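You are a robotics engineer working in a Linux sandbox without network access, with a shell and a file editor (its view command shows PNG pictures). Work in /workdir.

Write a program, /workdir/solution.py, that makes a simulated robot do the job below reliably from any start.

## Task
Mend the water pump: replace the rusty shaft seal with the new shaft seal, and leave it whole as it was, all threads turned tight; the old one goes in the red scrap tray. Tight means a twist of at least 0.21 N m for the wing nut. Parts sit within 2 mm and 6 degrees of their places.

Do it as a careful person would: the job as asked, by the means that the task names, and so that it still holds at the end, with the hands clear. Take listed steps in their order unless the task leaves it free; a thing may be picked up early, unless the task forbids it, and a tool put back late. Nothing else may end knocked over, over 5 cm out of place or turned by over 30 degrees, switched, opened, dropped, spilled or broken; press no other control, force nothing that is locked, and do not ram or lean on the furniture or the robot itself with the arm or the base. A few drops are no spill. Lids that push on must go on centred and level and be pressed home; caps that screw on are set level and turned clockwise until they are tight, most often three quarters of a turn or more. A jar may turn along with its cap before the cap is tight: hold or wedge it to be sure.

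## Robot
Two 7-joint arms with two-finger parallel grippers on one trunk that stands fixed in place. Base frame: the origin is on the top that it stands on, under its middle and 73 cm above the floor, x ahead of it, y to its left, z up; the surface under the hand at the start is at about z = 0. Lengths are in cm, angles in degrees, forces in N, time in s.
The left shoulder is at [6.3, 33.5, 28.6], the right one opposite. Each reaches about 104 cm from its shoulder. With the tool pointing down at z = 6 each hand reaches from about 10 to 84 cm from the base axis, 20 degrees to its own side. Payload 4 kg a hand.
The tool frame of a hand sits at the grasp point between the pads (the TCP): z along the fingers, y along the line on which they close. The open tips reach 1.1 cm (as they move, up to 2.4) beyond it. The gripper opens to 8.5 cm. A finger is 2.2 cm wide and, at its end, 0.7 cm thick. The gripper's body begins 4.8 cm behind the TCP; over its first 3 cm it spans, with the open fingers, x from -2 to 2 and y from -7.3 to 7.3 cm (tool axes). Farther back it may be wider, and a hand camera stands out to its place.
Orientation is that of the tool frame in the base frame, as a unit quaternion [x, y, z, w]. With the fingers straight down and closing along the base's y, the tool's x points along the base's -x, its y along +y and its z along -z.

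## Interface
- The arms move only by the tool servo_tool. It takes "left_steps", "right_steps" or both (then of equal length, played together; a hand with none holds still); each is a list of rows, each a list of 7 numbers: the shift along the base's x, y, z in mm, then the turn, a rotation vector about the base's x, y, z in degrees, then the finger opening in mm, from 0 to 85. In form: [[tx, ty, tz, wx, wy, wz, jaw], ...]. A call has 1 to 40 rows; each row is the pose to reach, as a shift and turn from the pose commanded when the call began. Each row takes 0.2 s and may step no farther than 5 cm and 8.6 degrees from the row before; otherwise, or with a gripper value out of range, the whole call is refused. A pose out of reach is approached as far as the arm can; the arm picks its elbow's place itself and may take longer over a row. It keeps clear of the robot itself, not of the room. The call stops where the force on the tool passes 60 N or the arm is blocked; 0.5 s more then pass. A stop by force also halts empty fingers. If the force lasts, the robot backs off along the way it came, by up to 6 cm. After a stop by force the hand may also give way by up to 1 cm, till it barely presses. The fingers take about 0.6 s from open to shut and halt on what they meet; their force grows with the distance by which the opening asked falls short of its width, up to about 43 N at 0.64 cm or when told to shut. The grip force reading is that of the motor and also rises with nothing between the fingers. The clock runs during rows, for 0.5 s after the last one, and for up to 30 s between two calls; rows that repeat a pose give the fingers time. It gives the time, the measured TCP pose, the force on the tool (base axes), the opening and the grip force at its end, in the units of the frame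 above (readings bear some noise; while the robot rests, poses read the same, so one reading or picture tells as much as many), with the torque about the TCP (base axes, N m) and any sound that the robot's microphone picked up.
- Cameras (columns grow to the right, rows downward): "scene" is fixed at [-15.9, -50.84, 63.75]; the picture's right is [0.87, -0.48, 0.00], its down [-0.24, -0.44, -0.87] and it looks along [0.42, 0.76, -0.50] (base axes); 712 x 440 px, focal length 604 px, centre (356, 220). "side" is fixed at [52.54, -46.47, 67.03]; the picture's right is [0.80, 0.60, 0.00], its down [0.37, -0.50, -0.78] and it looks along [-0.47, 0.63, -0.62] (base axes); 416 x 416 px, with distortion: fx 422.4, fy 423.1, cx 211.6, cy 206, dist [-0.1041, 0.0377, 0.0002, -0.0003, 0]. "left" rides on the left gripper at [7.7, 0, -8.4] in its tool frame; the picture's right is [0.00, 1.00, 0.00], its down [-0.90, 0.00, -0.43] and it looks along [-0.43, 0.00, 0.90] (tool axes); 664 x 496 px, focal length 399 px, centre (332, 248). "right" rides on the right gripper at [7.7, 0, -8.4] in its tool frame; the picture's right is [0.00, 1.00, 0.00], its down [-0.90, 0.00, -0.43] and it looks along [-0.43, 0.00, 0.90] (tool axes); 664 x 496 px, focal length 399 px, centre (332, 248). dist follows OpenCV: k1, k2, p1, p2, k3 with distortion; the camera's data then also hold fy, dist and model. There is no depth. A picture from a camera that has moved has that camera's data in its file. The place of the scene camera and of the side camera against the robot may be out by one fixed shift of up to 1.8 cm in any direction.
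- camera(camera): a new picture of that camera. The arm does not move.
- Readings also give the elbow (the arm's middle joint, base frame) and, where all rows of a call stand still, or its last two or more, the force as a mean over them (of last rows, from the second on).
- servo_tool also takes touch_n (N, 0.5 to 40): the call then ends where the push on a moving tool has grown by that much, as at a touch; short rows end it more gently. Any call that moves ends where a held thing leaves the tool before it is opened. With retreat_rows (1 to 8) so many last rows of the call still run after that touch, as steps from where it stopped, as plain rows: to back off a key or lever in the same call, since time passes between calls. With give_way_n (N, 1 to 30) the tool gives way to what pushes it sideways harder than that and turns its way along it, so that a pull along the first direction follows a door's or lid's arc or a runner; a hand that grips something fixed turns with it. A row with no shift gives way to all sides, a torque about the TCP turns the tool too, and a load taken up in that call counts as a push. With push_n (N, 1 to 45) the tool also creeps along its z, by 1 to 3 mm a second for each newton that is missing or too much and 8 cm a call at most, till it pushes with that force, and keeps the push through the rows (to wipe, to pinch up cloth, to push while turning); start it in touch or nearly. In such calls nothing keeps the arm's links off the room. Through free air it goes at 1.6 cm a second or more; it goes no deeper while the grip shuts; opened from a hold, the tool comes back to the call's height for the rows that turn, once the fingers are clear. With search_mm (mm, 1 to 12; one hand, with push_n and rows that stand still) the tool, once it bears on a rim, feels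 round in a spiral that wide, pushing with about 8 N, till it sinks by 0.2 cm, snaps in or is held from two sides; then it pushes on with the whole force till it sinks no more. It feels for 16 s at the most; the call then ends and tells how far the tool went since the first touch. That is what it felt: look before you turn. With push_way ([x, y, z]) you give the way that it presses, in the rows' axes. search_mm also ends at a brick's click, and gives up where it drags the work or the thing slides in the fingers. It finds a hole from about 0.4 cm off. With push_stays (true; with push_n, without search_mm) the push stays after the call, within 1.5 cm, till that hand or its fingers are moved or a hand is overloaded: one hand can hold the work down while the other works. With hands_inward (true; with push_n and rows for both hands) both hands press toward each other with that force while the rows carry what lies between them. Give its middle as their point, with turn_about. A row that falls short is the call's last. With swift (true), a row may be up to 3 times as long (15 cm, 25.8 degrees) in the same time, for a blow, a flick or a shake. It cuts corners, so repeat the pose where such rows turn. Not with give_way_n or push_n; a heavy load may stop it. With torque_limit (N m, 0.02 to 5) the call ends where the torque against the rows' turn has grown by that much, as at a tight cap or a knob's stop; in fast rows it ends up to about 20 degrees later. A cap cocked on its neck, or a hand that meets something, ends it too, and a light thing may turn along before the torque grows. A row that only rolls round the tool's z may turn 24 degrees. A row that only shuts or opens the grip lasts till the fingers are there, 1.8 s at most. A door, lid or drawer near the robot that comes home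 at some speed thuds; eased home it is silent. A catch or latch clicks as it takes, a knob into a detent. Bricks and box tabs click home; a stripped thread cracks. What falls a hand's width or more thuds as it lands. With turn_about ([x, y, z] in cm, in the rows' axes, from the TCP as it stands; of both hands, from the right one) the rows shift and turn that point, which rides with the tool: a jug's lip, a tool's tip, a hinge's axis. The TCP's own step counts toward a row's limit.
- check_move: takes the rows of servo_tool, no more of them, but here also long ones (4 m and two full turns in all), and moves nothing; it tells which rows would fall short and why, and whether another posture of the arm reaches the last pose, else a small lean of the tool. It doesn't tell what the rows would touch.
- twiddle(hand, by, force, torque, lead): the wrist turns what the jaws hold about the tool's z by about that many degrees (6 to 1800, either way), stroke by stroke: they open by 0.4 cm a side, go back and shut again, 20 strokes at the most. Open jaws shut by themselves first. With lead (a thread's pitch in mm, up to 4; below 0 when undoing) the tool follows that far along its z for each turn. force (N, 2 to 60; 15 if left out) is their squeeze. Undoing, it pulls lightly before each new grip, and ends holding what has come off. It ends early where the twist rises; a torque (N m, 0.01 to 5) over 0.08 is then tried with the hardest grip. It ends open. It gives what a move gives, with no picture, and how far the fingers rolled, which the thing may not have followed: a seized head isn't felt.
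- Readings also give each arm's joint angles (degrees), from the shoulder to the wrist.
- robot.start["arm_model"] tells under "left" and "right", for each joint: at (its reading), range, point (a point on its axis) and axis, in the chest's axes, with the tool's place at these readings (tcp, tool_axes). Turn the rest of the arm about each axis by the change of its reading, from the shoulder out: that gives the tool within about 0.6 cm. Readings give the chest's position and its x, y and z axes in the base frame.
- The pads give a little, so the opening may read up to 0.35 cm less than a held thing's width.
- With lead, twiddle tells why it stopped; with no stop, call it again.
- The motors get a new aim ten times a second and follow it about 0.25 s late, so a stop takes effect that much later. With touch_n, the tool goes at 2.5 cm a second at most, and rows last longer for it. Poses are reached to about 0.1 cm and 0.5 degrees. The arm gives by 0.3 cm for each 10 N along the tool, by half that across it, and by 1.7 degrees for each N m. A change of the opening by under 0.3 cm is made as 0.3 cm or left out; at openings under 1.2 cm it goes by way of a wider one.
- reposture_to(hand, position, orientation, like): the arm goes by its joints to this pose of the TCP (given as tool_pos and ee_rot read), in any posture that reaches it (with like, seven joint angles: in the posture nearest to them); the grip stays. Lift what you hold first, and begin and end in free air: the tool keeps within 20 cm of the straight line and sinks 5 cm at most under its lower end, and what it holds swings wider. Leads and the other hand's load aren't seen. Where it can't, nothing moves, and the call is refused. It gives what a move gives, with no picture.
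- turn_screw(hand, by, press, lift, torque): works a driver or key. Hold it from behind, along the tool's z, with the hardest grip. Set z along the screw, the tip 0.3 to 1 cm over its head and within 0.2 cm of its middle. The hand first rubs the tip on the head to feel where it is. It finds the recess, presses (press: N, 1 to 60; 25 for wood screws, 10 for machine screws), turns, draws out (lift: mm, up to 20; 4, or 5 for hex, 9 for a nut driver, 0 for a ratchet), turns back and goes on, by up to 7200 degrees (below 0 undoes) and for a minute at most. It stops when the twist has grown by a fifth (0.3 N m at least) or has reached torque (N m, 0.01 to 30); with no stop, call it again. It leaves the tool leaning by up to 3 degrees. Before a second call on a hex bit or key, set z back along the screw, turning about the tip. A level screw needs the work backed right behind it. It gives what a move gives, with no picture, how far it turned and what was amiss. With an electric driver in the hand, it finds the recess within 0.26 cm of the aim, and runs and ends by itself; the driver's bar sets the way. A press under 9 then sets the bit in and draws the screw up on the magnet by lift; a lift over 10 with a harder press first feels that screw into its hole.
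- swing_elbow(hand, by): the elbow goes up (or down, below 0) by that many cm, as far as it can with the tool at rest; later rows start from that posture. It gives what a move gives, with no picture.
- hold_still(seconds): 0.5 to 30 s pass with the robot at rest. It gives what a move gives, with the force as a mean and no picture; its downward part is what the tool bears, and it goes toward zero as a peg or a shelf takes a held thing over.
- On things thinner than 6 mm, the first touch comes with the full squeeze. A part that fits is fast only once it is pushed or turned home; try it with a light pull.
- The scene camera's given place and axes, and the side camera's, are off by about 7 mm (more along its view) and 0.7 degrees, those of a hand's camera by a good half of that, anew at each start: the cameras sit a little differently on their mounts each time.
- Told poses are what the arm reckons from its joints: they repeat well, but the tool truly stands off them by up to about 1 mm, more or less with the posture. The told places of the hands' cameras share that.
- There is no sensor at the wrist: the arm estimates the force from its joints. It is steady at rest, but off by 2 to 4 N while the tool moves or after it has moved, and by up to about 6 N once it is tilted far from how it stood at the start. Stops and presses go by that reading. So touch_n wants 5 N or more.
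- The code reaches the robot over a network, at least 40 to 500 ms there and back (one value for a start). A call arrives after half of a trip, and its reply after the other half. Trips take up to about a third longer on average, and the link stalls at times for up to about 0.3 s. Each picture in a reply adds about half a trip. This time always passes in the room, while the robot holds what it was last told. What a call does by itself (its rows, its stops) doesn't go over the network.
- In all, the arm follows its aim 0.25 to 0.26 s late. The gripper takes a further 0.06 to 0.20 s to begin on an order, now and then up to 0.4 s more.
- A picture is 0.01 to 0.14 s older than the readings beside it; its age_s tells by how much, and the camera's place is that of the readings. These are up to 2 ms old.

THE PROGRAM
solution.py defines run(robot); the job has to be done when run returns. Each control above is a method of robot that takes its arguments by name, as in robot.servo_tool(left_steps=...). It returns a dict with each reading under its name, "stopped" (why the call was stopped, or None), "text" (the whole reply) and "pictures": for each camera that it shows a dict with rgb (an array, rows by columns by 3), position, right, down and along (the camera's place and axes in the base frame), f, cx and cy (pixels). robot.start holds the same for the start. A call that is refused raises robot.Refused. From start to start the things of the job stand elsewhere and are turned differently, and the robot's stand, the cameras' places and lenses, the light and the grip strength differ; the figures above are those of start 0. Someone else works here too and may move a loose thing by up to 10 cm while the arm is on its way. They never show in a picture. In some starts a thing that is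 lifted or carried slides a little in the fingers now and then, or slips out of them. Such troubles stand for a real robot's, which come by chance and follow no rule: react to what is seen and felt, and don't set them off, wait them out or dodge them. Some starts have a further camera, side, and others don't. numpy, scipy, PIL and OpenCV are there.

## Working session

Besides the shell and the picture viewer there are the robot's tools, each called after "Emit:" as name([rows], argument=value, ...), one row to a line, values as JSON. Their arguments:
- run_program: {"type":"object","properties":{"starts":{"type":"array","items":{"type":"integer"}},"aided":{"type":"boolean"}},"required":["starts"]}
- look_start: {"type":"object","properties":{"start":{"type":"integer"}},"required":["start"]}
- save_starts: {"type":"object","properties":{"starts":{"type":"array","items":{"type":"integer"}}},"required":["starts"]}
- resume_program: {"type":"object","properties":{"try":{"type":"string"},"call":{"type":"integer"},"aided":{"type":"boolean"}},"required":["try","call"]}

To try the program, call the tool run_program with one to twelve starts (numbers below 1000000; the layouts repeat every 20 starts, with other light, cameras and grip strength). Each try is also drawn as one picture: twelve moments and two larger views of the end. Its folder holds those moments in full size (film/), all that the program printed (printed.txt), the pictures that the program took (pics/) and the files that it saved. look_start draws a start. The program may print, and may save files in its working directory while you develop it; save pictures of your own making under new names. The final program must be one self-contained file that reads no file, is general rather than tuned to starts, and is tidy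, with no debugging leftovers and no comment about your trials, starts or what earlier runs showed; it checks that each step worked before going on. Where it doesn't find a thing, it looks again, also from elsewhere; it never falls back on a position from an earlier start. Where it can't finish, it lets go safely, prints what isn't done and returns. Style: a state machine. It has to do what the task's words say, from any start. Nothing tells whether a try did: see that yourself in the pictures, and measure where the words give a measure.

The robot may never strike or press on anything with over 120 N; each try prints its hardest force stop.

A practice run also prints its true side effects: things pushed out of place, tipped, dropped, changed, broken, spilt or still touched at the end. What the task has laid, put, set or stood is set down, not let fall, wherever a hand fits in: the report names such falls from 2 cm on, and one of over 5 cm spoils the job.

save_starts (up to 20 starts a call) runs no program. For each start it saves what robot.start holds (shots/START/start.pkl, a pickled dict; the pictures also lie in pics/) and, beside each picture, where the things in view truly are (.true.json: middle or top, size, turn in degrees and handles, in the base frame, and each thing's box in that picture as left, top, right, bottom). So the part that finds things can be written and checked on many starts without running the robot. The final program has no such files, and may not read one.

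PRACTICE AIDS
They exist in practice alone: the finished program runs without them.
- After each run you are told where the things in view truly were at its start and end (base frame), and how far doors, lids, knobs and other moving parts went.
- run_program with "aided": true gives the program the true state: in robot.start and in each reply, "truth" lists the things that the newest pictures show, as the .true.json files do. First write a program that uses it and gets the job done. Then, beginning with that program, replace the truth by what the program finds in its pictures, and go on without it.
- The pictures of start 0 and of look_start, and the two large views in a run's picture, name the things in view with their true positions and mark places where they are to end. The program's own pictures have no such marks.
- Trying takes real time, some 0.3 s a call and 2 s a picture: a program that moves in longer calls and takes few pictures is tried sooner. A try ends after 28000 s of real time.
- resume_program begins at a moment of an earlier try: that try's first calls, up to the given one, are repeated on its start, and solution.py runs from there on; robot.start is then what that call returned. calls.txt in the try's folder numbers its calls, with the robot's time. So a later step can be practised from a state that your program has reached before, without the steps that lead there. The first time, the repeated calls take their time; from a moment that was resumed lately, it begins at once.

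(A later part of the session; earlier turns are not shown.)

```bash
cd /workdir && cat src/d_arm.py src/e_scene.py
```

```text
# ---------------------------------------------------------------------- arms

UPPER_ARM, FOREARM, HAND = 42.1, 31.4, 30.95
WIDE_OPEN = 8.5
SLACK = 1.3
FINGER_BALLS = 24


class Setback(Exception):
    """A step did not work; the job goes on from where things now are."""


class Stuck(Exception):
    """The job cannot be finished."""


def tool_pose(point, yaw, tilt=0.0):
    """The fingers pointing down, leant by tilt about the line on which they close."""
    return Pose(point, turn("z", yaw) @ turn("y", 180 + tilt))


def hand_balls(width):
    """Balls (x, y, z, radius) in the tool frame that hold the hand; those of the fingers first."""
    w, tip = width / 2, tip_reach(width - SLACK)
    finger = [(1.08, w, tip, 0), (1.08, w + 0.7, tip, 0), (0.7, w + 0.35, tip - 0.4, 0.4),
              (0.55, w + 0.7, tip - 1.5, 0.7), (0.4, w + 0.9, tip - 3.0, 0.9), (0.4, w + 1.85, -2.8, 1.6),
              (0.3, 0.6 * w + 3.1, -4.7, 2.0), (0.3, 4.8, -7, 2.2)]
    fingers = [(a * x, b * y, z, r) for x, y, z, r in finger for a in (1, -1) for b in (1, -1)]
    barrel = [(0, 0, -z, 4) for z in np.arange(10.5, 25, 2)] + [(0, 0, -27, 4.8), (0, 0, -HAND, 5.6)]
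    plug = [*product([-4.4], (-0.7, 0.7), (-9.1, -10.9), [1.15]), *product([-5.4], (-1.6, 1.6), (-8.2, -11.8), [0.1])]
    cameras = [(8, y, -10, 2.05) for y in (-0.6, 0.6)] + [(6.2, y, -15.3, 1.75) for y in np.linspace(-3.4, 3.4, 5)]
    return np.array(fingers + barrel + plug + cameras)


class Arm:
    """One arm. Its pose and jaw are those last commanded; lengths are in cm."""

    def __init__(self, robot, side):
        self.robot, self.side = robot, side
        self.sign = 1 if side == "right" else -1
        self.shoulder = np.array([6.2, -33.2 * self.sign, 28.6])
        self.lens = Lens()
        self.reply = robot.start
        self.pose, self.jaw = self.measured, min(self.width, WIDE_OPEN)
        self.load_width = 0.0

    def reading(self, name):
        return self.reply[f"{self.side}_{name}"]

    @property
    def measured(self):
        return Pose(self.reading("tool_pos"), Rotation.from_quat(self.reading("ee_rot")).as_matrix())

    @property
    def width(self):
        return self.reading("width")

    @property
    def squeeze(self):
        return self.reading("grasp_force")

    def posture(self, tool):
        """Angles of trunk, shoulder, elbow and the three of the wrist, with the elbow on top."""
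        wrist = tool((0, 0, -HAND)) - self.shoulder
        cos = np.clip((wrist @ wrist - UPPER_ARM ** 2 - FOREARM ** 2) / (2 * UPPER_ARM * FOREARM), -1, 1)
        elbow = np.degrees(np.arccos(cos))
        shoulder = (heading((wrist[2], np.hypot(*wrist[:2])))
                    - heading((UPPER_ARM + FOREARM * cos, FOREARM * np.sqrt(1 - cos ** 2))))
        m = turn("y", -shoulder - elbow) @ turn("z", -heading(wrist)) @ tool.R @ turn("z", 180)
        return np.array([heading(wrist), shoulder, elbow,
                         heading(m[:, 2]), Pose(R=m).lean, heading((-m[2, 0], m[2, 1]))])

    def reaches(self, tool):
        trunk, _, elbow, twist, bend, roll = self.posture(tool)
        return abs(trunk) < 165 and 18 < elbow < 142 and abs(twist) < 110 and 12 < bend < 112 and abs(roll) < 168

    def links(self, angles):
        """The tool's pose, the wrist and the elbow in a posture."""
        trunk, shoulder, elbow, twist, bend, roll = angles
        upper = Pose(self.shoulder, turn("z", trunk) @ turn("y", shoulder))
        fore = upper @ Pose(UP * UPPER_ARM, turn("y", elbow))
        hand = fore @ Pose(UP * FOREARM, turn("z", twist) @ turn("y", bend) @ turn("z", roll - 180))
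        return hand @ Pose(UP * HAND), hand.t, fore.t

    def drawn_in(self, trunk, roll):
        """The tool's pose with the upper arm upright and the hand hanging high over the bench."""
        return self.links((trunk, 4, 79, 0, 97, roll))[0]

    def arc(self, start, end):
        """Tool poses on the straight way of the joints from start (left out) to end."""
        postures = np.linspace(self.posture(start), self.posture(end), int(self.effort(start, end) / 7.5) + 2)
        return [self.links(angles)[0] for angles in postures[1:]]

    def effort(self, start, end):
        """How far the joints have to go, the slow ones counting more."""
        return np.linalg.norm((self.posture(end) - self.posture(start)) * (2.2, 2, 1.5, 1, 1, 1))

    def look(self):
        picture = self.robot.camera(camera=self.side)["pictures"][self.side]
        return View(picture, self.measured.t, self.width, self.lens)

    def servo(self, rows, checked=True, **options):
        """Plays rows of shift (mm), turn and opening (mm); tells whether they were stopped."""
        rows = np.array(rows, float)
        self.reply = self.robot.servo_tool(**{f"{self.side}_steps": rows.tolist()}, **options)
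        self.pose = Pose(self.pose.t + rows[-1, :3] / 10, spin(rows[-1, 3:6]) @ self.pose.R)
        stopped = bool(self.reply["stopped"])
        if stopped or not checked:
            self.pose = self.measured
        elif not self.is_at(self.pose):
            self.pose = self.measured
            raise Setback(f"the {self.side} arm fell short")
        self.check_load()
        return stopped

    def check_load(self):
        if self.width < self.load_width / 3 - 0.1:
            self.load_width = 0.0
            raise Setback(f"the {self.side} hand has lost what it held")

    def is_at(self, tool):
        now = self.measured
        return np.linalg.norm(now.t - tool.t) < 0.8 and np.linalg.norm(spin_of(now.R @ tool.R.T)) < 5

    def follow(self, path, **options):
        """Goes through the poses; tells whether it was stopped on the way."""
        for part in np.array_split(np.array(path, object), len(path) // 21 + 1):
            rows = [[*10 * (p.t - self.pose.t), *spin_of(p.R @ self.pose.R.T), 10 * self.jaw] for p in part]
            if self.servo(rows, **options):
                return True
        return False

    def glide(self, *tools, step=3.2):
        """Goes through free air, straight from pose to pose."""
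        if self.follow([p for a, b in zip((self.pose, *tools), tools) for p in line(a, b, step, 8.4)]):
            raise Setback(f"the {self.side} arm was stopped")

    def feel(self, z, force):
        """Goes straight up or down to height z or to a touch; tells how far short it ended."""
        start = self.pose
        self.follow(line(start, start.at_height(z), 0.35), touch_n=force)
        self.pose = start.at_height(self.pose.t[2])
        return abs(self.pose.t[2] - z)

    def find_hole(self):
        """Feels round with a light push till what the hand holds sinks."""
        if not self.follow([self.pose] * 3, checked=False, push_n=8, push_way=[0, 0, -1], search_mm=3):
            self.follow(line(self.pose, self.pose.raised(1.5), 0.5), checked=False)

    def twist(self):
        """The torque about the vertical on the resting hand, in N m."""
        readings = []
        for _ in range(3):
            self.reply = self.robot.hold_still(seconds=0.5)
            readings.append(self.reading("torque")[2])
        return np.mean(readings)

    def set_jaw(self, width):
        self.jaw, self.load_width = width, 0.0
        self.follow([self.pose] * 2)

    def roll(self, degrees, rise=0.0, jaw=None, **options):
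        """Sets the jaw, if given, then turns about the vertical; tells whether it was stopped."""
        n = int(abs(degrees) / 12.1) + 1
        self.jaw = self.jaw if jaw is None else jaw
        return self.servo([[0, 0, 10 * rise * k / n, 0, 0, degrees * k / n, 10 * self.jaw]
                           for k in range(1 if jaw is None else 0, n + 1)], **options)

    def swing(self, tool):
        """Goes to the pose by its joints and ends with the elbow on top."""
        trunk, shoulder, elbow, twist, bend, roll = self.posture(tool).tolist()
        like = [self.sign * trunk, shoulder, 0.0, elbow, -self.sign * twist, bend, -self.sign * roll]
        self.reply = self.robot.reposture_to(hand=self.side, position=tool.t.tolist(), like=like,
                                             orientation=Rotation.from_matrix(tool.R).as_quat().tolist())
        self.pose = tool
        if self.reply["stopped"] or not self.is_at(tool):
            self.pose = self.measured
            raise Setback(f"the {self.side} arm did not get there")
        self.check_load()


# ------------------------------------------------------------- the work place

# A missing thing most likely stands on its foot somewhere; a fallen one may lie any way.
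MOUNTED, LOOSE, HELD, MISSING, FALLEN = "mounted", "loose", "held", "missing", "fallen"
SURE = 0.5

MAST = Shape(Solid(5.4, 0, 8, tint="black"), Solid(box(-10, 6, -3.5, 3.5), 7, 12, tint="black"),
             Solid(2.4, 0, 70, Pose((0, 0, 11), turn("y", -12.5)), tint="black"))
COLUMN = Shape(Solid(4.7, 0, 33))
RESTING_ARM = Shape(Solid(5, -7, 7, Pose((0, 0, 28.6), turn("x", 90))), Solid(5.3, 33, 76))
BACKGROUND = Shape(Solid(box(60, 70, -150, 150), 0, 150),
                   *[Solid(box(-30, 70, y - 40, y + 40), 0, 28) for y in (-96, 96)])


class Thing:
    """One of the job's things: where it was last seen, and where on the pump it belongs."""

    def __init__(self, name, kind, state, seat=(0, 0, 0), pin_top=0.0):
        self.name, self.kind, self.state = name, KINDS[kind], state
        self.seat, self.pin_top = Pose(seat), pin_top
        self.pose = None
        self.threaded = self.tight = kind == "nut"

    @property
    def body(self):
        return self.kind.shape, self.pose

    @property
    def middle(self):
        return self.pose(self.kind.middle)

    @property
    def cloud(self):
        return self.pose(self.kind.cloud)

    @property
    def astray(self):
        """Whether it lies loose on the pump, or not on its foot."""
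        return self.state == LOOSE and (self.pose.lean > 4 or self.pose.t[2] > 2)


class Scene:
    """Where everything is, as far as the pictures have shown."""

    def __init__(self):
        self.pump = self.leaflet = None
        self.bench = np.zeros(MAP.shape[:2], bool)
        self.nuts = [Thing(f"{which} wing nut", "nut", MOUNTED, (0, y, NUT_SEAT), STUD_TOP)
                     for which, y in zip(("first", "second"), STUDS)]
        self.cover = Thing("cover", "cover", MOUNTED, UP * COVER_SEAT, STUD_TOP)
        self.impeller = Thing("impeller", "impeller", MOUNTED, UP * IMPELLER_SEAT, SHAFT_TOP)
        self.old_seal = Thing("rusty seal", "old seal", MOUNTED, UP * SEAL_SEAT, SHAFT_TOP)
        self.new_seal = Thing("new seal", "new seal", MISSING, UP * SEAL_SEAT, SHAFT_TOP)
        self.tray = Thing("scrap tray", "tray", MISSING)
        self.things = [self.tray, self.cover, self.impeller, *self.nuts, self.old_seal, self.new_seal]

    def those(self, *states):
        return [thing for thing in self.things if thing.state in states]

    def fixtures(self):
        robot = [(MAST, Pose()), (COLUMN, upright(6, 33)), (COLUMN, upright(6, -33))]
        return robot + [(LEAFLET, self.leaflet)] * bool(self.leaflet)

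    def bodies(self, but=None, states=(MOUNTED, LOOSE, HELD)):
        return [(PUMP, self.pump), *self.fixtures(), *[t.body for t in self.those(*states) if t is not but]]

    def place_pump(self, pose):
        self.pump = pose
        for thing in self.those(MOUNTED):
            thing.pose = pose @ thing.seat

    def shift_pump(self, move):
        self.pump = move @ self.pump
        for thing in self.those(MOUNTED):
            thing.pose = move @ thing.pose

    def assembly(self):
        return [(PUMP, self.pump)] + [thing.body for thing in self.those(MOUNTED)]

    def unfinished(self):
        """The parts that are not yet in place, in the order in which they go on."""
        return [thing for thing in (self.new_seal, self.impeller, self.cover, *self.nuts)
                if thing.state != MOUNTED or thing in self.nuts and not thing.tight]

    def over_tray(self, point):
        return self.tray.state == LOOSE and bool((abs(self.tray.pose.local(point)[:2]) < (6, 4.5)).all())

    def scrapped(self):
        seal = self.old_seal
        return seal.state == LOOSE and self.over_tray(seal.middle)

    def floor(self, thing, spot):
        """Height of what the thing would rest on at that spot."""
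        point = (*spot[:2], 0)
        if thing is self.tray:
            return 0.0
        if abs(self.pump.local(point)).max() < 7:
            return PLATE_TOP
        return TRAY_FLOOR if self.over_tray(point) else 0.0

    def top_at(self, point):
        """Height of the topmost thing at that place."""
        plumb = np.linspace((*point[:2], 0), (*point[:2], 30), 61)
        return plumb[distance_to(self.bodies(), plumb, 1) < 0.5, 2].max(initial=0.0)

    def note_bench(self, view):
        self.bench |= view.from_above(view.tinted("bench") > view.silhouette(self.bodies()), 0) > 0.5

    def refit_pump(self, view, but=None):
        """Takes up the small offset of the arm in its present posture."""
        riders = [t for t in self.those(MOUNTED) if t is not but and t not in self.nuts]
        others = [t.body for t in self.those(MOUNTED, HELD) if t not in riders]
        self.shift_pump(fit([view], [(PUMP, self.pump)] + [t.body for t in riders],
                            self.pump, (0.1, 0.1, 0, 0, 0, 0), others))

    def inspect(self, view, thing):
        """Measures the turn and the height of a part on its pin; returns the height of its foot."""
        self.refit_pump(view, thing)
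        kind, others, seat = thing.kind, self.bodies(thing), self.pump @ thing.seat
        freedom = (0.02, 0.02, 0.3, 0, 0, 10 * (kind.period > 0))
        score, pose = settle([view], kind, upright(*seat.t[:2], thing.pose.t[2], thing.pose.yaw), freedom, others)
        if score < SURE + 0.15:
            guesses = [seat.at_height(z).turned(yaw) for z in np.arange(seat.t[2], thing.pin_top, 0.3)
                       for yaw in range(0, kind.period % 360 or 1, 12)]
            guesses = best(((view.edge_score([(kind.shape, p)], others), p) for p in guesses), 3)
            score, pose = best([(score, pose)] + [settle([view], kind, p, freedom, others) for _, p in guesses])[0]
        if score < SURE - 0.15:
            thing.state, thing.threaded, thing.tight = FALLEN, False, False
            raise Setback(f"the {thing.name} is not in its place")
        thing.pose = upright(*seat.t[:2], pose.t[2], pose.yaw)
        return pose.t[2]

    def review(self, view):
        """Brings the loose things up to date with a picture; returns those that it shows."""
        shown = []
        for thing in self.those(LOOSE):
            others = self.bodies(thing)
            if view.covers(thing.kind, thing.pose, others):
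                score, pose = settle([view], thing.kind, thing.pose, ON_LEVEL, others, 0.5)
                if score > SURE - 0.1:
                    thing.pose = pose
                    shown.append(thing)
                elif np.linalg.norm(view.pose.t - thing.middle) < 50:
                    thing.state = FALLEN if thing.astray else MISSING
        for thing in self.those(MISSING) + [t for t in self.those(LOOSE) if t not in shown and not t.astray]:
            others = self.bodies(thing)
            for score, pose in best(detect(view, thing.kind, others, lambda spot: self.floor(thing, spot))):
                moved = thing.state == LOOSE and score > SURE + 0.15 and 1 < apart(pose.t, thing.pose.t) < 15
                if (moved or thing.state == MISSING and score > SURE) and view.covers(thing.kind, pose, others):
                    thing.pose, thing.state = pose, LOOSE
                    shown.append(thing)
        self.note_bench(view)
        return shown

    def relocate(self, thing, views):
        """Finds the thing, however it lies, in close pictures of one place."""
        kind, others = thing.kind, self.bodies(thing)
        for point in sightings(views, kind, others):
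            close = [view for view in views if view.covers(kind, Pose(point - kind.middle), others, 0.4)]
            for score, pose in best(locate(close, kind, point, others)) if len(close) > 1 else []:
                floor = self.floor(thing, pose.t)
                if pose.lean < 25 and abs(pose.t[2] - floor) < 1:
                    level = settle(close, kind, upright(*pose.t[:2], floor, pose.yaw), ON_LEVEL, others, 0.3)
                    score, pose = best([level, (score - 0.03, pose)])[0]
                edges = np.mean([view.edge_score([(kind.shape, pose)], others) for view in close])
                if score > SURE and edges > SURE - 0.1:
                    thing.pose, thing.state = pose, LOOSE
                    return

    def free_spots(self, thing, arm):
        """Spots of bare bench for the thing, the roomiest and handiest first."""
        bare = cv2.morphologyEx(self.bench.astype(np.uint8), cv2.MORPH_CLOSE, disc(3))
        edge = cv2.distanceTransform(np.pad(bare, 1), cv2.DIST_L2, 5)[1:-1, 1:-1] * CELL
        spots, edge = MAP[::4, ::4].reshape(-1, 2), edge[::4, ::4].ravel() - thing.kind.radius
        room = distance_to(self.bodies(thing), np.c_[spots, np.full(len(spots), 0.3)], 20) - thing.kind.radius
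        reach = np.linalg.norm(spots - arm.shoulder[:2], axis=1)
        column = np.hypot(spots[:, 0] - 6, abs(spots[:, 1]) - 33)
        merit = (np.minimum(room, 6) - 0.1 * np.linalg.norm(spots - self.pump.t[:2], axis=1)
                 - 0.3 * np.maximum(abs(reach - 47) - 14, 0) - 0.3 * np.maximum(20 - column, 0))
        merit[(edge < 0.5) | (room < 1.5)] = -np.inf
        chosen = []
        while len(chosen) < 10 and np.isfinite(merit.max()):
            chosen.append(spots[merit.argmax()])
            merit[np.linalg.norm(spots - chosen[-1], axis=1) < 7] = -np.inf
        return chosen
```

```bash
cd /workdir && cat src/f_plan.py
```

```text
# ------------------------------------------------------------------ planning

HOVER = 5.0
NUT_OPENING = 4.5
RISES = (0, 3, 7, 12, 17, 23, 30)


class Grasp(Pose):
    """The tool's pose in the frame of a thing that is that wide between the pads."""

    def __init__(self, pose, width, awkwardness=0.0):
        super().__init__(pose.t, pose.R)
        self.width, self.opening, self.awkwardness = width, width + SLACK, awkwardness


def grasps(kind, pose):
    """All ways to take a thing as it lies, with the pads closing along a level line."""
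    flat = abs(pose.lean - 90) > 75
    across = pose.R[:, 1] if flat or kind.shape is NUT else np.cross(UP, pose.R[:, 2])
    yaws = heading(across) - 90 + np.arange(0, 360, kind.step if flat else 90)
    usual_width = kind.handles[0][1][1]
    for (point, size, drop), yaw, tilt in product(kind.handles, yaws, range(-50, 76, 5)):
        tool = pose.inverse() @ tool_pose(pose(point), yaw, tilt)
        width, lean = size[abs(tool.R[:, 1]).argmax()], np.radians(abs(tilt))
        if width is None:
            continue
        from_side = min(1.1, drop / 2 / (np.sin(lean) + 1e-6))
        from_tip = (drop - from_side * np.sin(lean)) / np.cos(lean)
        tool = tool @ Pose((np.sign(tilt) * (1.1 - from_side), 0, from_tip - tip_reach(width)))
        awkwardness = max(abs(tilt), 180 - tool.lean) + 25 * (width != usual_width)
        for aside, higher in product((0, 0.5, -0.5) if abs(tilt) < 10 else (0,), (0, 0.17, 0.33, 0.5)):
            shift = aside * tool.R[:, 0] + higher * pose.R[2]
            yield Grasp(tool.shifted(shift), width, awkwardness + 20 * abs(aside) + 30 * higher)


def lack(pose, grasp):
    """How far the hand has to rise for its fingers to clear level ground; infinite if more of it is too low."""
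    balls = hand_balls(grasp.opening)
    heights = (pose @ grasp)(balls[:, :3])[:, 2] - balls[:, 3]
    return max(0.12 - heights.min(), 0.0) if heights[FINGER_BALLS:].min() > 0.3 else np.inf


def stances(kind, grasp):
    """Poses over level ground in which the held thing can be let go to end on its foot."""
    axis = unit(np.cross(UP, grasp.R[:, 2]))
    leans = np.unique(np.minimum(np.linspace(0, kind.sway, 4), int(180 - grasp.lean)))
    poses = [kind.grounded(spin(lean * axis)) for lean in leans]
    return [pose.raised(lack(pose, grasp)) for pose in poses if lack(pose, grasp) < 0.6]


def placings(spots, poses):
    """For each pose over level ground and each spot, the group of its turns about the vertical."""
    return [[upright(*spot, yaw=yaw) @ pose for yaw in range(0, 360, 20)] for pose in poses for spot in spots]


class Planner:
    """Finds poses and ways that keep an arm clear of everything. One arm works at a time."""

    def __init__(self, arms, scene):
        self.arms, self.scene = arms, scene

    def other(self, arm):
        return self.arms[self.arms[0] is arm]

    def rest_pose(self, arm):
        """High up beside the robot, with the narrow side of the shoulder toward the pump."""
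        return arm.drawn_in(-arm.sign * np.clip(abs(heading(arm.shoulder - self.scene.pump.t)), 85, 135), 0)

    def gaps(self, arm, tools, width, but=None, load=None):
        """For each tool pose, the gaps round the hand, the forearm and a body in the hand."""
        balls = hand_balls(width)
        if load:
            corners = load[1](load[0].corners[::4])
            balls = np.vstack([balls, np.c_[corners, np.zeros(len(corners))]])
        points = np.array([np.vstack([tool(balls[:, :3]), np.linspace(*arm.links(arm.posture(tool))[1:], 5)])
                           for tool in tools])
        idle = self.other(arm)
        resting = upright(*idle.shoulder[:2], 0, self.rest_pose(idle).yaw)
        bodies = self.scene.bodies(but, (MOUNTED, LOOSE)) + [(RESTING_ARM, resting), (BACKGROUND, Pose())]
        return np.minimum(distance_to(bodies, points, 9), points[..., 2]) - np.r_[balls[:, 3], [5.5] * 5]

    def crowding(self, arm, pose, grasp, but=None, rise=HOVER, margin=0.2):
        """How tight it is for the hand to come down on a thing at that pose; infinite if it can't."""
        tools = [(pose @ grasp).raised(h) for h in np.linspace(0, rise, 4)]
        if not (arm.reaches(tools[0]) and arm.reaches(tools[-1])):
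            return np.inf
        gaps = self.gaps(arm, tools, grasp.opening, but).min(0)
        return np.exp(-gaps / 1.2).sum() if gaps.min() > 0.08 and gaps[FINGER_BALLS:].min() > margin else np.inf

    def way(self, arm, goal, load=None):
        """A free way, straight up, across and straight down to the goal: the poses across, or None."""
        def gap(tools):
            return self.gaps(arm, tools, arm.width, load=load).min()

        def rises(tool):
            least = min(gap([tool]) - 0.1, 0.1)
            return [h for h in RISES
                    if h == 0 or arm.reaches(tool.raised(h)) and gap(line(tool, tool.raised(h), 2)) > least]

        start = arm.pose
        heights = sorted(product(rises(start), rises(goal)), key=sum)
        ends = [[arm.drawn_in(trunk, posture[5]) for trunk in (posture[0], arm.sign * 55)]
                for posture in (arm.posture(start), arm.posture(goal))]
        for margin, detour, (up, down) in product((2.2, 1.2, 0.2), [(), *product(*ends)], heights):
            stops = [start.raised(up), *detour, goal.raised(down)]
            if gap(stops) > margin:
                across = stops[:1] + [tool for pair in zip(stops, stops[1:]) for tool in arm.arc(*pair)]
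                if gap(across[::2]) > margin:
                    return across
        return None

    def travel(self, arm, goal, load=None):
        """Moves the hand to the goal, up and over what is in the way."""
        idle = self.other(arm)
        if np.linalg.norm(idle.pose.t - self.rest_pose(idle).t) > 5:
            idle.swing(self.rest_pose(idle))
        across = self.way(arm, goal, load)
        if not across:
            raise Setback("there is no free way")
        arm.glide(*across)
        arm.swing(across[-1])
        if across[-1].t[2] > goal.t[2] + 0.1:
            arm.glide(goal)

    def in_view(self, tool, points, but):
        """Whether most of the points are in sight of the camera of a hand at that pose."""
        return in_sight(tool(CAMERA_MOUNT.t), points, self.scene.bodies(but)).mean() > 0.75

    def lookouts(self, arm, points, but):
        """Free tool poses from which the camera has the points in sight, the handiest first."""
        for distance in (28, 38):
            back = Pose(-CAMERA_MOUNT(UP * distance))
            tools = [tool_pose(points.mean(0), yaw, tilt) @ back for yaw in range(0, 360, 15) for tilt in (-15, 0, 15)]
            for tool in sorted(filter(arm.reaches, tools), key=lambda tool: arm.effort(arm.pose, tool)):
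                if self.gaps(arm, [tool], WIDE_OPEN).min() > 2.4 and self.in_view(tool, points, but):
                    yield tool

    def landings(self, arm, thing, grasp, goals):
        """Those of the goals at which the thing can be let go from that grasp, the best first."""
        for margin, group in product((2.4, 0.4), goals):
            reached = [pose for pose in group if arm.reaches(pose @ grasp)]
            for pose in sorted(reached, key=lambda pose: arm.effort(thing.pose @ grasp, pose @ grasp)):
                if np.isfinite(self.crowding(arm, pose, grasp, thing, HOVER + 3, margin)):
                    yield pose

    def transfer(self, arm, thing, options, goals):
        """The best of the grasps that takes the thing to one of the goals that it has for that grasp."""
        rated = []
        for grasp in options:
            cost, tool = self.crowding(arm, thing.pose, grasp), (thing.pose @ grasp).raised(HOVER)
            if np.isfinite(cost):
                blind = thing.state == LOOSE and not self.in_view(tool, thing.cloud, thing)
                rated.append((-cost - grasp.awkwardness / 5 - 10 * blind - arm.effort(arm.pose, tool) / 400, grasp))
        return next((g for _, g in best(rated, len(rated)) if any(self.landings(arm, thing, g, goals(g)))), None)

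    def layovers(self, arm, thing, spots):
        """Groups of poses to lay a thing as it lies now: first those from which it can be stood up."""
        lying = thing.kind.grounded(thing.pose.R)
        onward = [g for g in grasps(thing.kind, lying) if lack(lying, g) == 0 and stances(thing.kind, g)]
        onward = [g for g in onward[::len(onward) // 24 | 1]
                  if any(self.landings(arm, thing, g, placings(spots, stances(thing.kind, g))))]
        groups = placings(spots, [lying])
        return [[pose for pose in group if any(np.isfinite(self.crowding(arm, pose, g, thing)) for g in onward)]
                for group in groups] + groups

    def sweep(self, arm, nut):
        """The least and greatest yaw between which the hand can turn to and fro over a nut."""
        point = (self.scene.pump @ nut.seat).t + UP * 3.3
        yaws = heading(point - arm.shoulder) + np.arange(12.5, 350, 5)
        tools = [tool_pose(point, yaw) for yaw in yaws]
        free = (self.gaps(arm, tools, NUT_OPENING, nut).min(1) > 0.05) & [arm.reaches(t) for t in tools]
        for n in range(39, 31, -1):
            firsts = [i for i in range(len(yaws) - n) if free[i:i + n + 1].all()]
            if firsts:
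                i = firsts[len(firsts) // 2]
                return yaws[i], yaws[i + n]
        return None
```

```bash
cd /workdir && cat src/g_job.py
```

```text
# ------------------------------------------------------------ the state machine

TO_PUMP, TO_TRAY, TO_BENCH, TO_OPEN = "pump", "tray", "bench", "open"
OVERVIEWS = [((27, 16.5, 47), 0), ((30, 22, 50), 25), ((20, 14, 50), -20)]
AWKWARDNESS = (0, 4, 17, 32, 55, 80, 110, 300)
PITCH, THREAD_TURNS = 0.1, 6
THREAD_TOP = NUT_SEAT + PITCH * THREAD_TURNS
PINCH_HEIGHT = 2.62

# The fingers turn a wing nut like a spanner: SPANNER_GAP apart, with the wings between them.
# The wings then pry them open with about 30 N for each N m of twist.
SPANNER_GAP, SPANNER_PLAY, SPANNER_HEIGHT = 1.2, 19.0, 3.55
SEATED_SQUEEZE, TIGHT_SQUEEZE = 3.0, 14.5
TIGHT_TWIST = 0.21


class Job:
    """Each state is a method that returns the next one."""

    def __init__(self, robot):
        self.robot = robot
        self.arms = [Arm(robot, "left"), Arm(robot, "right")]
        self.scene = Scene()
        self.planner = Planner(self.arms, self.scene)
        self.arm = self.main_arm = self.arms[0]
        self.thing = self.target = self.grasp = self.goal = None
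        self.sure_hold = False
        self.overviews, self.shunned, self.tries = [], [], Counter()

    def run(self):
        state = self.survey
        while state:
            try:
                state = state()
            except (Setback, self.robot.Refused) as trouble:
                print(f"{state.__name__}: {trouble}")
                state = self.recover if state != self.let_go else self.report
            except Stuck as trouble:
                print(f"Giving up: {trouble}.")
                state = self.let_go

    def count(self, what, limit):
        """Keeps a step from being tried without end."""
        self.tries[what] += 1
        if self.tries[what] > limit:
            raise Stuck(f"could not {what}")
        return self.tries[what]

    def look(self):
        view = self.arm.look()
        return view, self.scene.review(view) if self.arm.lens.calibrated else []

    def use(self, arm):
        """Makes this the working arm."""
        if arm is not self.arm:
            self.planner.travel(self.arm, self.planner.rest_pose(self.arm))
            self.arm = arm
        if not arm.lens.calibrated:
            self.calibrate()

    def calibrate(self):
        """Finds the working camera's true place, and the pump's, from views all round the pump."""
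        arm, scene = self.arm, self.scene
        views = [view for view in self.overviews if view.lens is arm.lens]
        for k, offset in enumerate(((-3, 3), (3, -3), (-3, -3), (3, 3))):
            point = scene.pump((*offset, 24.5))
            wanted = heading(point - arm.shoulder) - arm.sign * (50 + 85 * k)
            tools = [tool_pose(point + UP * h, wanted + d) for d in (0, 20, -20, 40, -40) for h in (0, 6)]
            free = [t for t in tools if arm.reaches(t) and self.planner.gaps(arm, [t], arm.width).min() > 2.5]
            if free:
                self.planner.travel(arm, free[0])
                views.append(arm.look())
        arm.lens.offset = np.mean([view.offset for view in views], 0)
        scene.shift_pump(fit(views, scene.assembly(), scene.pump, (1, 1, 0, 0, 0, 5), span=1.5, lens=arm.lens))
        if sum(view.edge_score(scene.assembly()) > 0.45 for view in views) < 3:
            raise Setback("the pictures of the pump do not agree")
        arm.lens.calibrated = True
        for view in views:
            scene.review(view)
        self.overviews = []

    # ---- finding things

    def survey(self):
        """Looks over the bench with both hands and finds the pump."""
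        (x, y, z), yaw = OVERVIEWS[self.count("find the pump", len(OVERVIEWS)) - 1]
        scene = self.scene
        for arm in self.arms:
            arm.swing(tool_pose((x, -arm.sign * y, z), arm.sign * yaw, 15))
        views = [arm.look() for arm in self.arms]
        self.overviews += views
        scene.leaflet = find_leaflet(self.overviews)
        found = best(f for view in views for f in detect(view, KINDS["pump"], scene.fixtures()))
        if not found or found[0][0] < SURE:
            return self.survey
        pump = found[0][1]
        scene.place_pump(upright(*pump.t[:2], 0, pump.yaw))
        for view in self.overviews:
            scene.note_bench(view)
        self.arm = self.main_arm = min(self.arms, key=lambda arm: abs(apart(arm.shoulder, pump.t) - 48))
        self.calibrate()
        return self.choose

    def look_at(self, points, views):
        """Adds a picture of the points to the views, from a place that none of them was taken from."""
        for arm in (self.main_arm, self.planner.other(self.main_arm)):
            for tool in self.planner.lookouts(arm, points, self.thing):
                if all(apart(tool(CAMERA_MOUNT.t), view.pose.t) > 12 for view in views):
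                    self.use(arm)
                    if arm.jaw < WIDE_OPEN and self.planner.gaps(arm, [arm.pose], WIDE_OPEN).min() > 0.5:
                        arm.set_jaw(WIDE_OPEN)
                    self.planner.travel(arm, tool)
                    views.append(self.look()[0])
                    return

    def examine(self, point, views):
        """Looks at a sighting from three sides, and fits the thing to these pictures."""
        thing, others = self.thing, self.scene.bodies(self.thing)
        guess = Pose(point - thing.kind.middle)
        close = [view for view in views if view.scale_at(point) > 10 and view.covers(thing.kind, guess, others)]
        for _ in range(3 - len(close)):
            self.look_at(guess(thing.kind.cloud), close)
        if len(close) > 1 and thing.state != LOOSE:
            self.scene.relocate(thing, close[-4:])

    def search(self):
        """Looks for a lost thing: round where it was, then all over the bench."""
        thing, scene = self.thing, self.scene
        self.count(f"find the {thing.name}", 16)
        places = [(*thing.middle[:2], scene.top_at(thing.middle) + 1)] * 3 if thing.pose else []
        places += [scene.pump(point) for point in ((-4, -12, 1), (-12, 0, 1), (-4, 12, 1), (11, 0, 1), (0, 0, 17))]
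        places += [(x, y, 1) for x, y in ((30, 25), (5, 20), (40, 0), (30, -25), (5, -20), (25, -42), (25, 42))]
        views, examined = [], []
        for place in places:
            self.look_at(np.array([place]), views)
            for point in sightings(views[-6:], thing.kind, scene.bodies(thing)) if len(views) > 2 else []:
                if thing.state != LOOSE and all(apart(point, other) > 3 for other in examined):
                    examined.append(point)
                    self.examine(point, views)
            if thing.state == LOOSE:
                return self.choose
        self.count(f"find the {thing.name} anywhere", 1)
        return self.search

    # ---- deciding

    def choose(self):
        """Takes the next step from the state that the pump is in."""
        scene = self.scene
        strays = scene.those(FALLEN) + [t for t in scene.things if t.astray and t is not scene.old_seal]
        if strays:
            self.thing, self.target = strays[0], TO_BENCH
        elif scene.old_seal.state == MOUNTED:
            stack = (*scene.nuts, scene.cover, scene.impeller, scene.old_seal)
            self.thing = next(thing for thing in stack if thing.state == MOUNTED)
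            self.target = TO_TRAY if self.thing is scene.old_seal else TO_BENCH
        elif not scene.scrapped():
            self.thing, self.target = scene.old_seal, TO_TRAY
        elif scene.unfinished():
            self.thing, self.target = scene.unfinished()[0], TO_PUMP
        else:
            return self.withdraw
        if self.target == TO_TRAY and scene.tray.state == MISSING:
            self.thing = scene.tray
        if self.thing.state in (MISSING, FALLEN):
            return self.search
        if self.thing.state == MOUNTED and self.target == TO_PUMP:
            return self.tighten if self.thing.threaded else self.start_thread
        return self.undo if self.thing.threaded else self.plan

    def goals(self, grasp):
        """Groups of poses in which the thing may be let go from that grasp, the better groups first."""
        scene, thing = self.scene, self.thing
        if self.target == TO_PUMP:
            seat = scene.pump @ thing.seat
            if thing not in scene.nuts:
                return [[seat]] if thing.kind.period else placings([seat.t], [Pose()])
            sweep = self.planner.sweep(self.main_arm, thing)
            return [[upright(*seat.t[:2], THREAD_TOP, sweep[1] - back + half) for half in (0, 180)]
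                    for back in (10, 50) if sweep]
        if self.target == TO_TRAY:
            spots = [scene.tray.pose((x, 0, TRAY_FLOOR)) for x in (0, 2.5, -2.5)]
        else:
            spots = scene.free_spots(thing, self.main_arm)
        if self.target == TO_OPEN:
            return self.planner.layovers(self.main_arm, thing, spots)
        return placings(spots, stances(thing.kind, grasp))

    def is_shunned(self, arm, tool):
        return any(arm is other and apart(tool.t, t.t) < 2 and np.linalg.norm(spin_of(tool.R @ t.R.T)) < 20
                   for other, t in self.shunned)

    def plan(self):
        """Picks an arm and a grasp. What can't go all the way goes by the bench, or first into the open."""
        thing, main, other = self.thing, self.main_arm, self.planner.other(self.main_arm)
        self.count(f"bring the {thing.name} to the {self.target}", 16)
        routes = [(TO_PUMP, main, 17)] if self.target == TO_PUMP else []
        routes += [(TO_TRAY, main, 300)] if self.target == TO_TRAY else []
        routes += [(target, arm, 300) for arm in (main, other)
                   for target in (TO_BENCH, TO_OPEN)[:1 + thing.astray]]
        every = list(grasps(thing.kind, thing.pose))
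        for self.target, arm, limit in routes:
            for low, high in zip(AWKWARDNESS, AWKWARDNESS[1:]):
                options = [g for g in every if low <= g.awkwardness < min(high, limit)
                           and not self.is_shunned(arm, thing.pose @ g)]
                self.grasp = self.planner.transfer(arm, thing, options, self.goals)
                if self.grasp:
                    self.use(arm)
                    return self.approach
        if not self.shunned:
            raise Stuck(f"no hand can get at the {thing.name}")
        self.shunned = []
        return self.choose

    # ---- moving a thing

    def approach(self):
        """Goes to the thing and makes sure that it is still there."""
        arm, thing, planner = self.arm, self.thing, self.planner
        tool = thing.pose @ self.grasp
        self.shunned.append((arm, tool))
        arm.set_jaw(self.grasp.opening)
        lookout = tool.raised(HOVER)
        if thing.state == LOOSE and not planner.in_view(lookout, thing.cloud, thing):
            lookout = next(planner.lookouts(arm, thing.cloud, thing), lookout)
        planner.travel(arm, lookout)
        view, _ = self.look()
        if thing.state == MOUNTED:
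            self.scene.inspect(view, thing)
        self.shunned.pop()
        now = thing.pose @ self.grasp
        moved = apart(now.t, tool.t) > 1 or np.linalg.norm(spin_of(now.R @ tool.R.T)) > 20
        if thing.state in (MISSING, FALLEN) or moved or np.isinf(planner.crowding(arm, thing.pose, self.grasp)):
            return self.choose
        return self.take

    def take(self):
        """Closes on the thing and lifts it clear."""
        arm, thing = self.arm, self.thing
        tool, state = thing.pose @ self.grasp, thing.state
        self.shunned.append((arm, tool))
        if np.linalg.norm(arm.pose.t - tool.raised(HOVER).t) > 2:
            self.planner.travel(arm, tool.raised(HOVER))
        arm.glide(tool.raised(HOVER - 1.5))
        if arm.feel(tool.t[2], 10) < 0.2:
            arm.set_jaw(0)
        if abs(arm.width - self.grasp.width) > (0.7 if thing.astray else 0.35):
            thing.state = MOUNTED if state == MOUNTED else FALLEN
            raise Setback(f"the fingers did not get the {thing.name}")
        self.shunned.pop()
        self.sure_hold = not thing.astray
        thing.state, arm.load_width = HELD, arm.width
        foot = thing.kind.lowest(thing.pose)
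        if foot > 5 and arm.feel(tool.t[2] + max(thing.pin_top - foot, 0) + 0.5, 15) > 0.3:
            arm.glide(tool)
            thing.state, thing.threaded = state, state == MOUNTED and thing in self.scene.nuts
            raise Setback(f"the {thing.name} does not come off")
        arm.glide(arm.pose.raised(2.2), step=1)
        return self.carry

    def check_hold(self, view):
        """Measures how the thing sits in the fingers; tells whether that worked."""
        thing, tool = self.thing, view.tool
        others, expected = self.scene.bodies(thing), tool @ self.grasp.inverse()
        guesses = [expected.turned(yaw) for yaw in ((0, -7, 7) if thing.kind.period else (0,))]
        (score, thing.pose), (slid, pose) = (
            best(settle([view], thing.kind, guess, freedom, others, span, tool.R) for guess in guesses)[0]
            for freedom, span in ((GRIPPED, 0.3), (SLID, 1.2)))
        if slid > score + 0.06:
            score, thing.pose = slid, pose
        if score > SURE - 0.15:
            self.grasp = Grasp(thing.pose.inverse() @ tool, self.grasp.width)
        return score > SURE - 0.15

    def carry(self):
        """Brings the thing over the best goal that there is a way to."""
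        arm, thing, grasp = self.arm, self.thing, self.grasp
        self.count(f"carry the {thing.name}", 30)
        thing.pose, load = arm.pose @ grasp.inverse(), (thing.kind.shape, grasp.inverse())
        for self.goal in islice(self.planner.landings(arm, thing, grasp, self.goals(grasp)), 12):
            rise = thing.pin_top - self.goal.t[2] + 2.2 if self.target == TO_PUMP else HOVER
            tool = (self.goal @ grasp).raised(rise)
            if self.planner.way(arm, tool, load):
                self.planner.travel(arm, tool, load)
                return self.line_up if self.target == TO_PUMP else self.check_spot
        self.target = TO_OPEN if self.target == TO_BENCH else TO_BENCH
        return self.carry

    def line_up(self):
        """Measures the held thing and the pump in one picture."""
        scene, view = self.scene, self.arm.look()
        if not self.check_hold(view):
            self.target = TO_BENCH
            return self.carry
        scene.refit_pump(view)
        self.goal = Pose((scene.pump @ self.thing.seat).t, self.goal.R).at_height(self.goal.t[2])
        return self.mount

    def check_spot(self):
        """Makes sure that the held thing can be set down where the hand is."""
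        arm, thing, scene = self.arm, self.thing, self.scene
        view, tray, planned = arm.look(), scene.tray.pose, self.goal
        self.sure_hold &= self.check_hold(view)
        scene.review(view)
        if self.target == TO_TRAY and (scene.tray.state != LOOSE or apart(tray.t, scene.tray.pose.t) > 0.7):
            self.target = TO_TRAY if scene.tray.state == LOOSE else TO_BENCH
            return self.carry
        held = arm.pose.raised(-HOVER) @ self.grasp.inverse()
        self.goal = held.raised(max(thing.kind.lowest(planned) - thing.kind.lowest(held), 0))
        room = distance_to(scene.bodies(thing), self.goal.raised(0.6)(thing.kind.shape.corners), 1).min()
        free = room > 0.5 and np.isfinite(self.planner.crowding(arm, self.goal, self.grasp, thing))
        return self.set_down if free and held.lean < planned.lean + 12 else self.carry

    def release(self, pose, state):
        self.thing.pose, self.thing.state = pose, state
        self.arm.set_jaw(self.grasp.opening)
        self.arm.glide(self.arm.pose.raised(HOVER), step=1.7)

    def set_down(self):
        """Lowers the thing till it touches, and lets go."""
        arm, thing, goal = self.arm, self.thing, self.goal
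        early = all(arm.feel((goal @ self.grasp).t[2] - 0.8, force) > 1.5 for force in (6, 9))
        stands = self.sure_hold and goal.lean < 15 and not early
        self.release(upright(*goal.t[:2], self.scene.floor(thing, goal.t), goal.yaw), LOOSE if stands else FALLEN)
        self.look()
        return self.choose

    def mount(self):
        """Slips the thing over its shaft or studs and presses it home."""
        arm, thing, scene = self.arm, self.thing, self.scene
        tool = self.goal @ self.grasp
        above = tool.raised(thing.pin_top - self.goal.t[2] + 0.8)
        arm.glide(above, step=0.8)
        if arm.feel(tool.t[2] - 0.5, 7) > 0.9:
            arm.find_hole()
        if arm.pose.t[2] > tool.t[2] + 0.4:
            arm.glide(arm.pose.at_height(above.t[2] + 1.4), step=0.8)
            return self.carry
        if thing is scene.new_seal:
            arm.feel(tool.t[2] - 1.5, 24)
        self.release(self.goal, MOUNTED)
        if abs(scene.inspect(arm.look(), thing) - self.goal.t[2]) > 0.2:
            thing.state = LOOSE
            raise Setback(f"the {thing.name} is not on its seat")
        return self.choose

    # ---- the wing nuts

    def over_nut(self, way, across):
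        """Goes over the nut, ready to turn it that way. Gives the hand's yaw and where it has to stop."""
        arm, nut = self.main_arm, self.thing
        self.use(arm)
        sweep = self.planner.sweep(arm, nut)
        if not sweep:
            raise Stuck(f"there is no room to turn the {nut.name}")
        first, last = sweep[::way]

        def aligned():
            return first + way * (way * (nut.pose.yaw + across - first) % 180)

        arm.set_jaw(NUT_OPENING)
        self.planner.travel(arm, tool_pose(nut.pose.t + UP * (HOVER + 2.5), aligned()))
        self.scene.inspect(arm.look(), nut)
        arm.roll(aligned() - (first + wrap(arm.pose.yaw - first - way * 90) + way * 90))
        arm.glide(tool_pose(nut.pose.t + UP * (HOVER + 0.5), aligned()))
        return aligned(), first, last

    def fit_spanner(self, way):
        yaw, first, last = self.over_nut(way, 90 + way * 10)
        if self.arm.feel(self.thing.pose.t[2] + SPANNER_HEIGHT, 10) > 0.2:
            raise Setback(f"the fingers met something over the {self.thing.name}")
        return last - yaw, way * min(abs(last - first), 170 + SPANNER_PLAY)

    def drive(self, angle, **options):
        """Turns the spanner by the angle, following the thread. Tells how much of it is left."""
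        arm, nut = self.arm, self.thing
        start = arm.pose
        arm.roll(angle, PITCH * angle / 380, None if arm.jaw == SPANNER_GAP else SPANNER_GAP, **options)
        left = angle / 2 - wrap(arm.pose.yaw - start.yaw - angle / 2)
        nut.pose = upright(*nut.pose.t[:2], arm.pose.t[2] - SPANNER_HEIGHT,
                           arm.pose.yaw - 90 - np.sign(angle) * SPANNER_PLAY)
        return left

    def leave_nut(self):
        """Lets go of the nut and tells the height of its foot."""
        self.arm.set_jaw(NUT_OPENING)
        self.arm.glide(self.arm.pose.raised(HOVER - 1), step=2)
        return self.scene.inspect(self.arm.look(), self.thing)

    def undo(self):
        """Turns a nut off its thread; it stays loose on the stud."""
        arm, nut = self.arm, self.thing
        self.count(f"undo the {nut.name}", 5)
        angle, stroke = self.fit_spanner(1)
        nut.tight = False
        needed = 360 * max(THREAD_TOP - nut.pose.t[2], 0) / PITCH + 180
        for _ in range(60):
            left = self.drive(angle)
            needed -= angle - left
            angle = left
            if left < 10:
                if needed < 0:
                    break
                top = THREAD_TOP + SPANNER_HEIGHT
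                arm.roll(left - stroke, min(top - arm.pose.t[2], 0), NUT_OPENING)
                needed, angle = needed + stroke - 180, stroke
        nut.threaded = self.leave_nut() < THREAD_TOP - 0.15
        return self.choose

    def start_thread(self):
        """Presses a nut lightly on its thread and turns it in."""
        arm, nut = self.arm, self.thing
        self.count(f"start the {nut.name} on its thread", 5)
        yaw, _, last = self.over_nut(-1, 0)
        if arm.feel(nut.pose.t[2] + PINCH_HEIGHT, 10) > 0.2:
            raise Setback(f"the fingers met something over the {nut.name}")
        arm.set_jaw(0)
        arm.glide(arm.pose.raised(-0.08))
        arm.roll(last - yaw, -0.07)
        nut.pose = upright(*nut.pose.t, arm.pose.yaw)
        nut.threaded = True
        self.leave_nut()
        return self.run_down

    def run_down(self):
        """Spins a started nut down to about a turn over its seat."""
        arm, nut = self.arm, self.thing
        angle, stroke = self.fit_spanner(-1)
        for k in range(2 * THREAD_TURNS - 2):
            if k:
                arm.roll(-stroke, 0, NUT_OPENING)
            if self.drive(stroke if k else angle, torque_limit=0.5) < -5 or arm.squeeze > SEATED_SQUEEZE:
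                break
        nut.threaded = self.leave_nut() < THREAD_TOP - 0.02 * k
        return self.choose

    def tighten(self):
        """Turns a nut on in small steps till its twist pries the fingers hard enough."""
        arm, nut = self.arm, self.thing
        self.count(f"tighten the {nut.name}", 6)
        angle, stroke = self.fit_spanner(-1)
        arm.set_jaw(SPANNER_GAP)
        for _ in range(90):
            if arm.squeeze >= TIGHT_SQUEEZE:
                break
            if angle > -3:
                arm.roll(angle - stroke, 0, NUT_OPENING)
                arm.set_jaw(SPANNER_GAP)
                angle = stroke
            step = max(angle, -4 if arm.squeeze > SEATED_SQUEEZE else -18)
            angle -= step - self.drive(step)
        firm, loaded = arm.squeeze >= TIGHT_SQUEEZE, arm.twist()
        arm.set_jaw(NUT_OPENING)
        twist, height = loaded - arm.twist(), self.leave_nut()
        print(f"The {nut.name} took a twist of {twist:.2f} N m.")
        nut.threaded = height < THREAD_TOP - 0.1
        nut.tight = firm and twist > TIGHT_TWIST and height < NUT_SEAT + 0.2
        return self.choose

    # ---- setbacks and the end

    def recover(self):
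        """Backs off after a setback and takes stock of the hand."""
        self.count("get past the setbacks", 30)
        arm, thing = self.arm, self.thing
        if not self.main_arm.lens.calibrated:
            return self.survey
        if thing and thing.state == HELD:
            arm.set_jaw(0)
            thing.pose = arm.pose @ self.grasp.inverse()
            if arm.width > 0.2:
                arm.load_width = arm.width
                arm.glide(arm.pose.raised(3), step=1)
                return self.carry
            thing.state = FALLEN
        if arm.jaw <= SPANNER_GAP:
            arm.set_jaw(NUT_OPENING if arm.jaw else arm.width + SLACK)
        arm.glide(arm.pose.raised(HOVER if arm.pose.t[2] < 22 else 0), step=1.7)
        self.look()
        return self.choose

    def let_go(self):
        """Sets down what the hand still holds, and takes the hand away."""
        arm, thing = self.arm, self.thing
        if thing and thing.state == HELD:
            spots = self.scene.free_spots(thing, arm)
            tools = [tool_pose((*spot, 14), arm.pose.yaw + yaw) for spot in spots for yaw in (0, 90, 180, 270)]
            for tool in [tool for tool in tools if arm.reaches(tool)][:1]:
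                self.planner.travel(arm, tool, (thing.kind.shape, self.grasp.inverse()))
            arm.feel(2.5, 7)
        arm.set_jaw(min(arm.width + 2.5, WIDE_OPEN))
        arm.feel(max(arm.pose.t[2], 26), 15)
        return self.report

    def withdraw(self):
        self.arm.feel(32, 15)
        return self.report

    def report(self):
        scene = self.scene
        left = [f"the {thing.name} is not " + ("tight" if thing.state == MOUNTED else "on the pump")
                for thing in scene.unfinished()]
        left += ["the rusty seal is not in the scrap tray"] * (not scene.scrapped())
        print("Not done: " + "; ".join(left) + "." if left else "The pump is mended.")


def run(robot):
    Job(robot).run()
```

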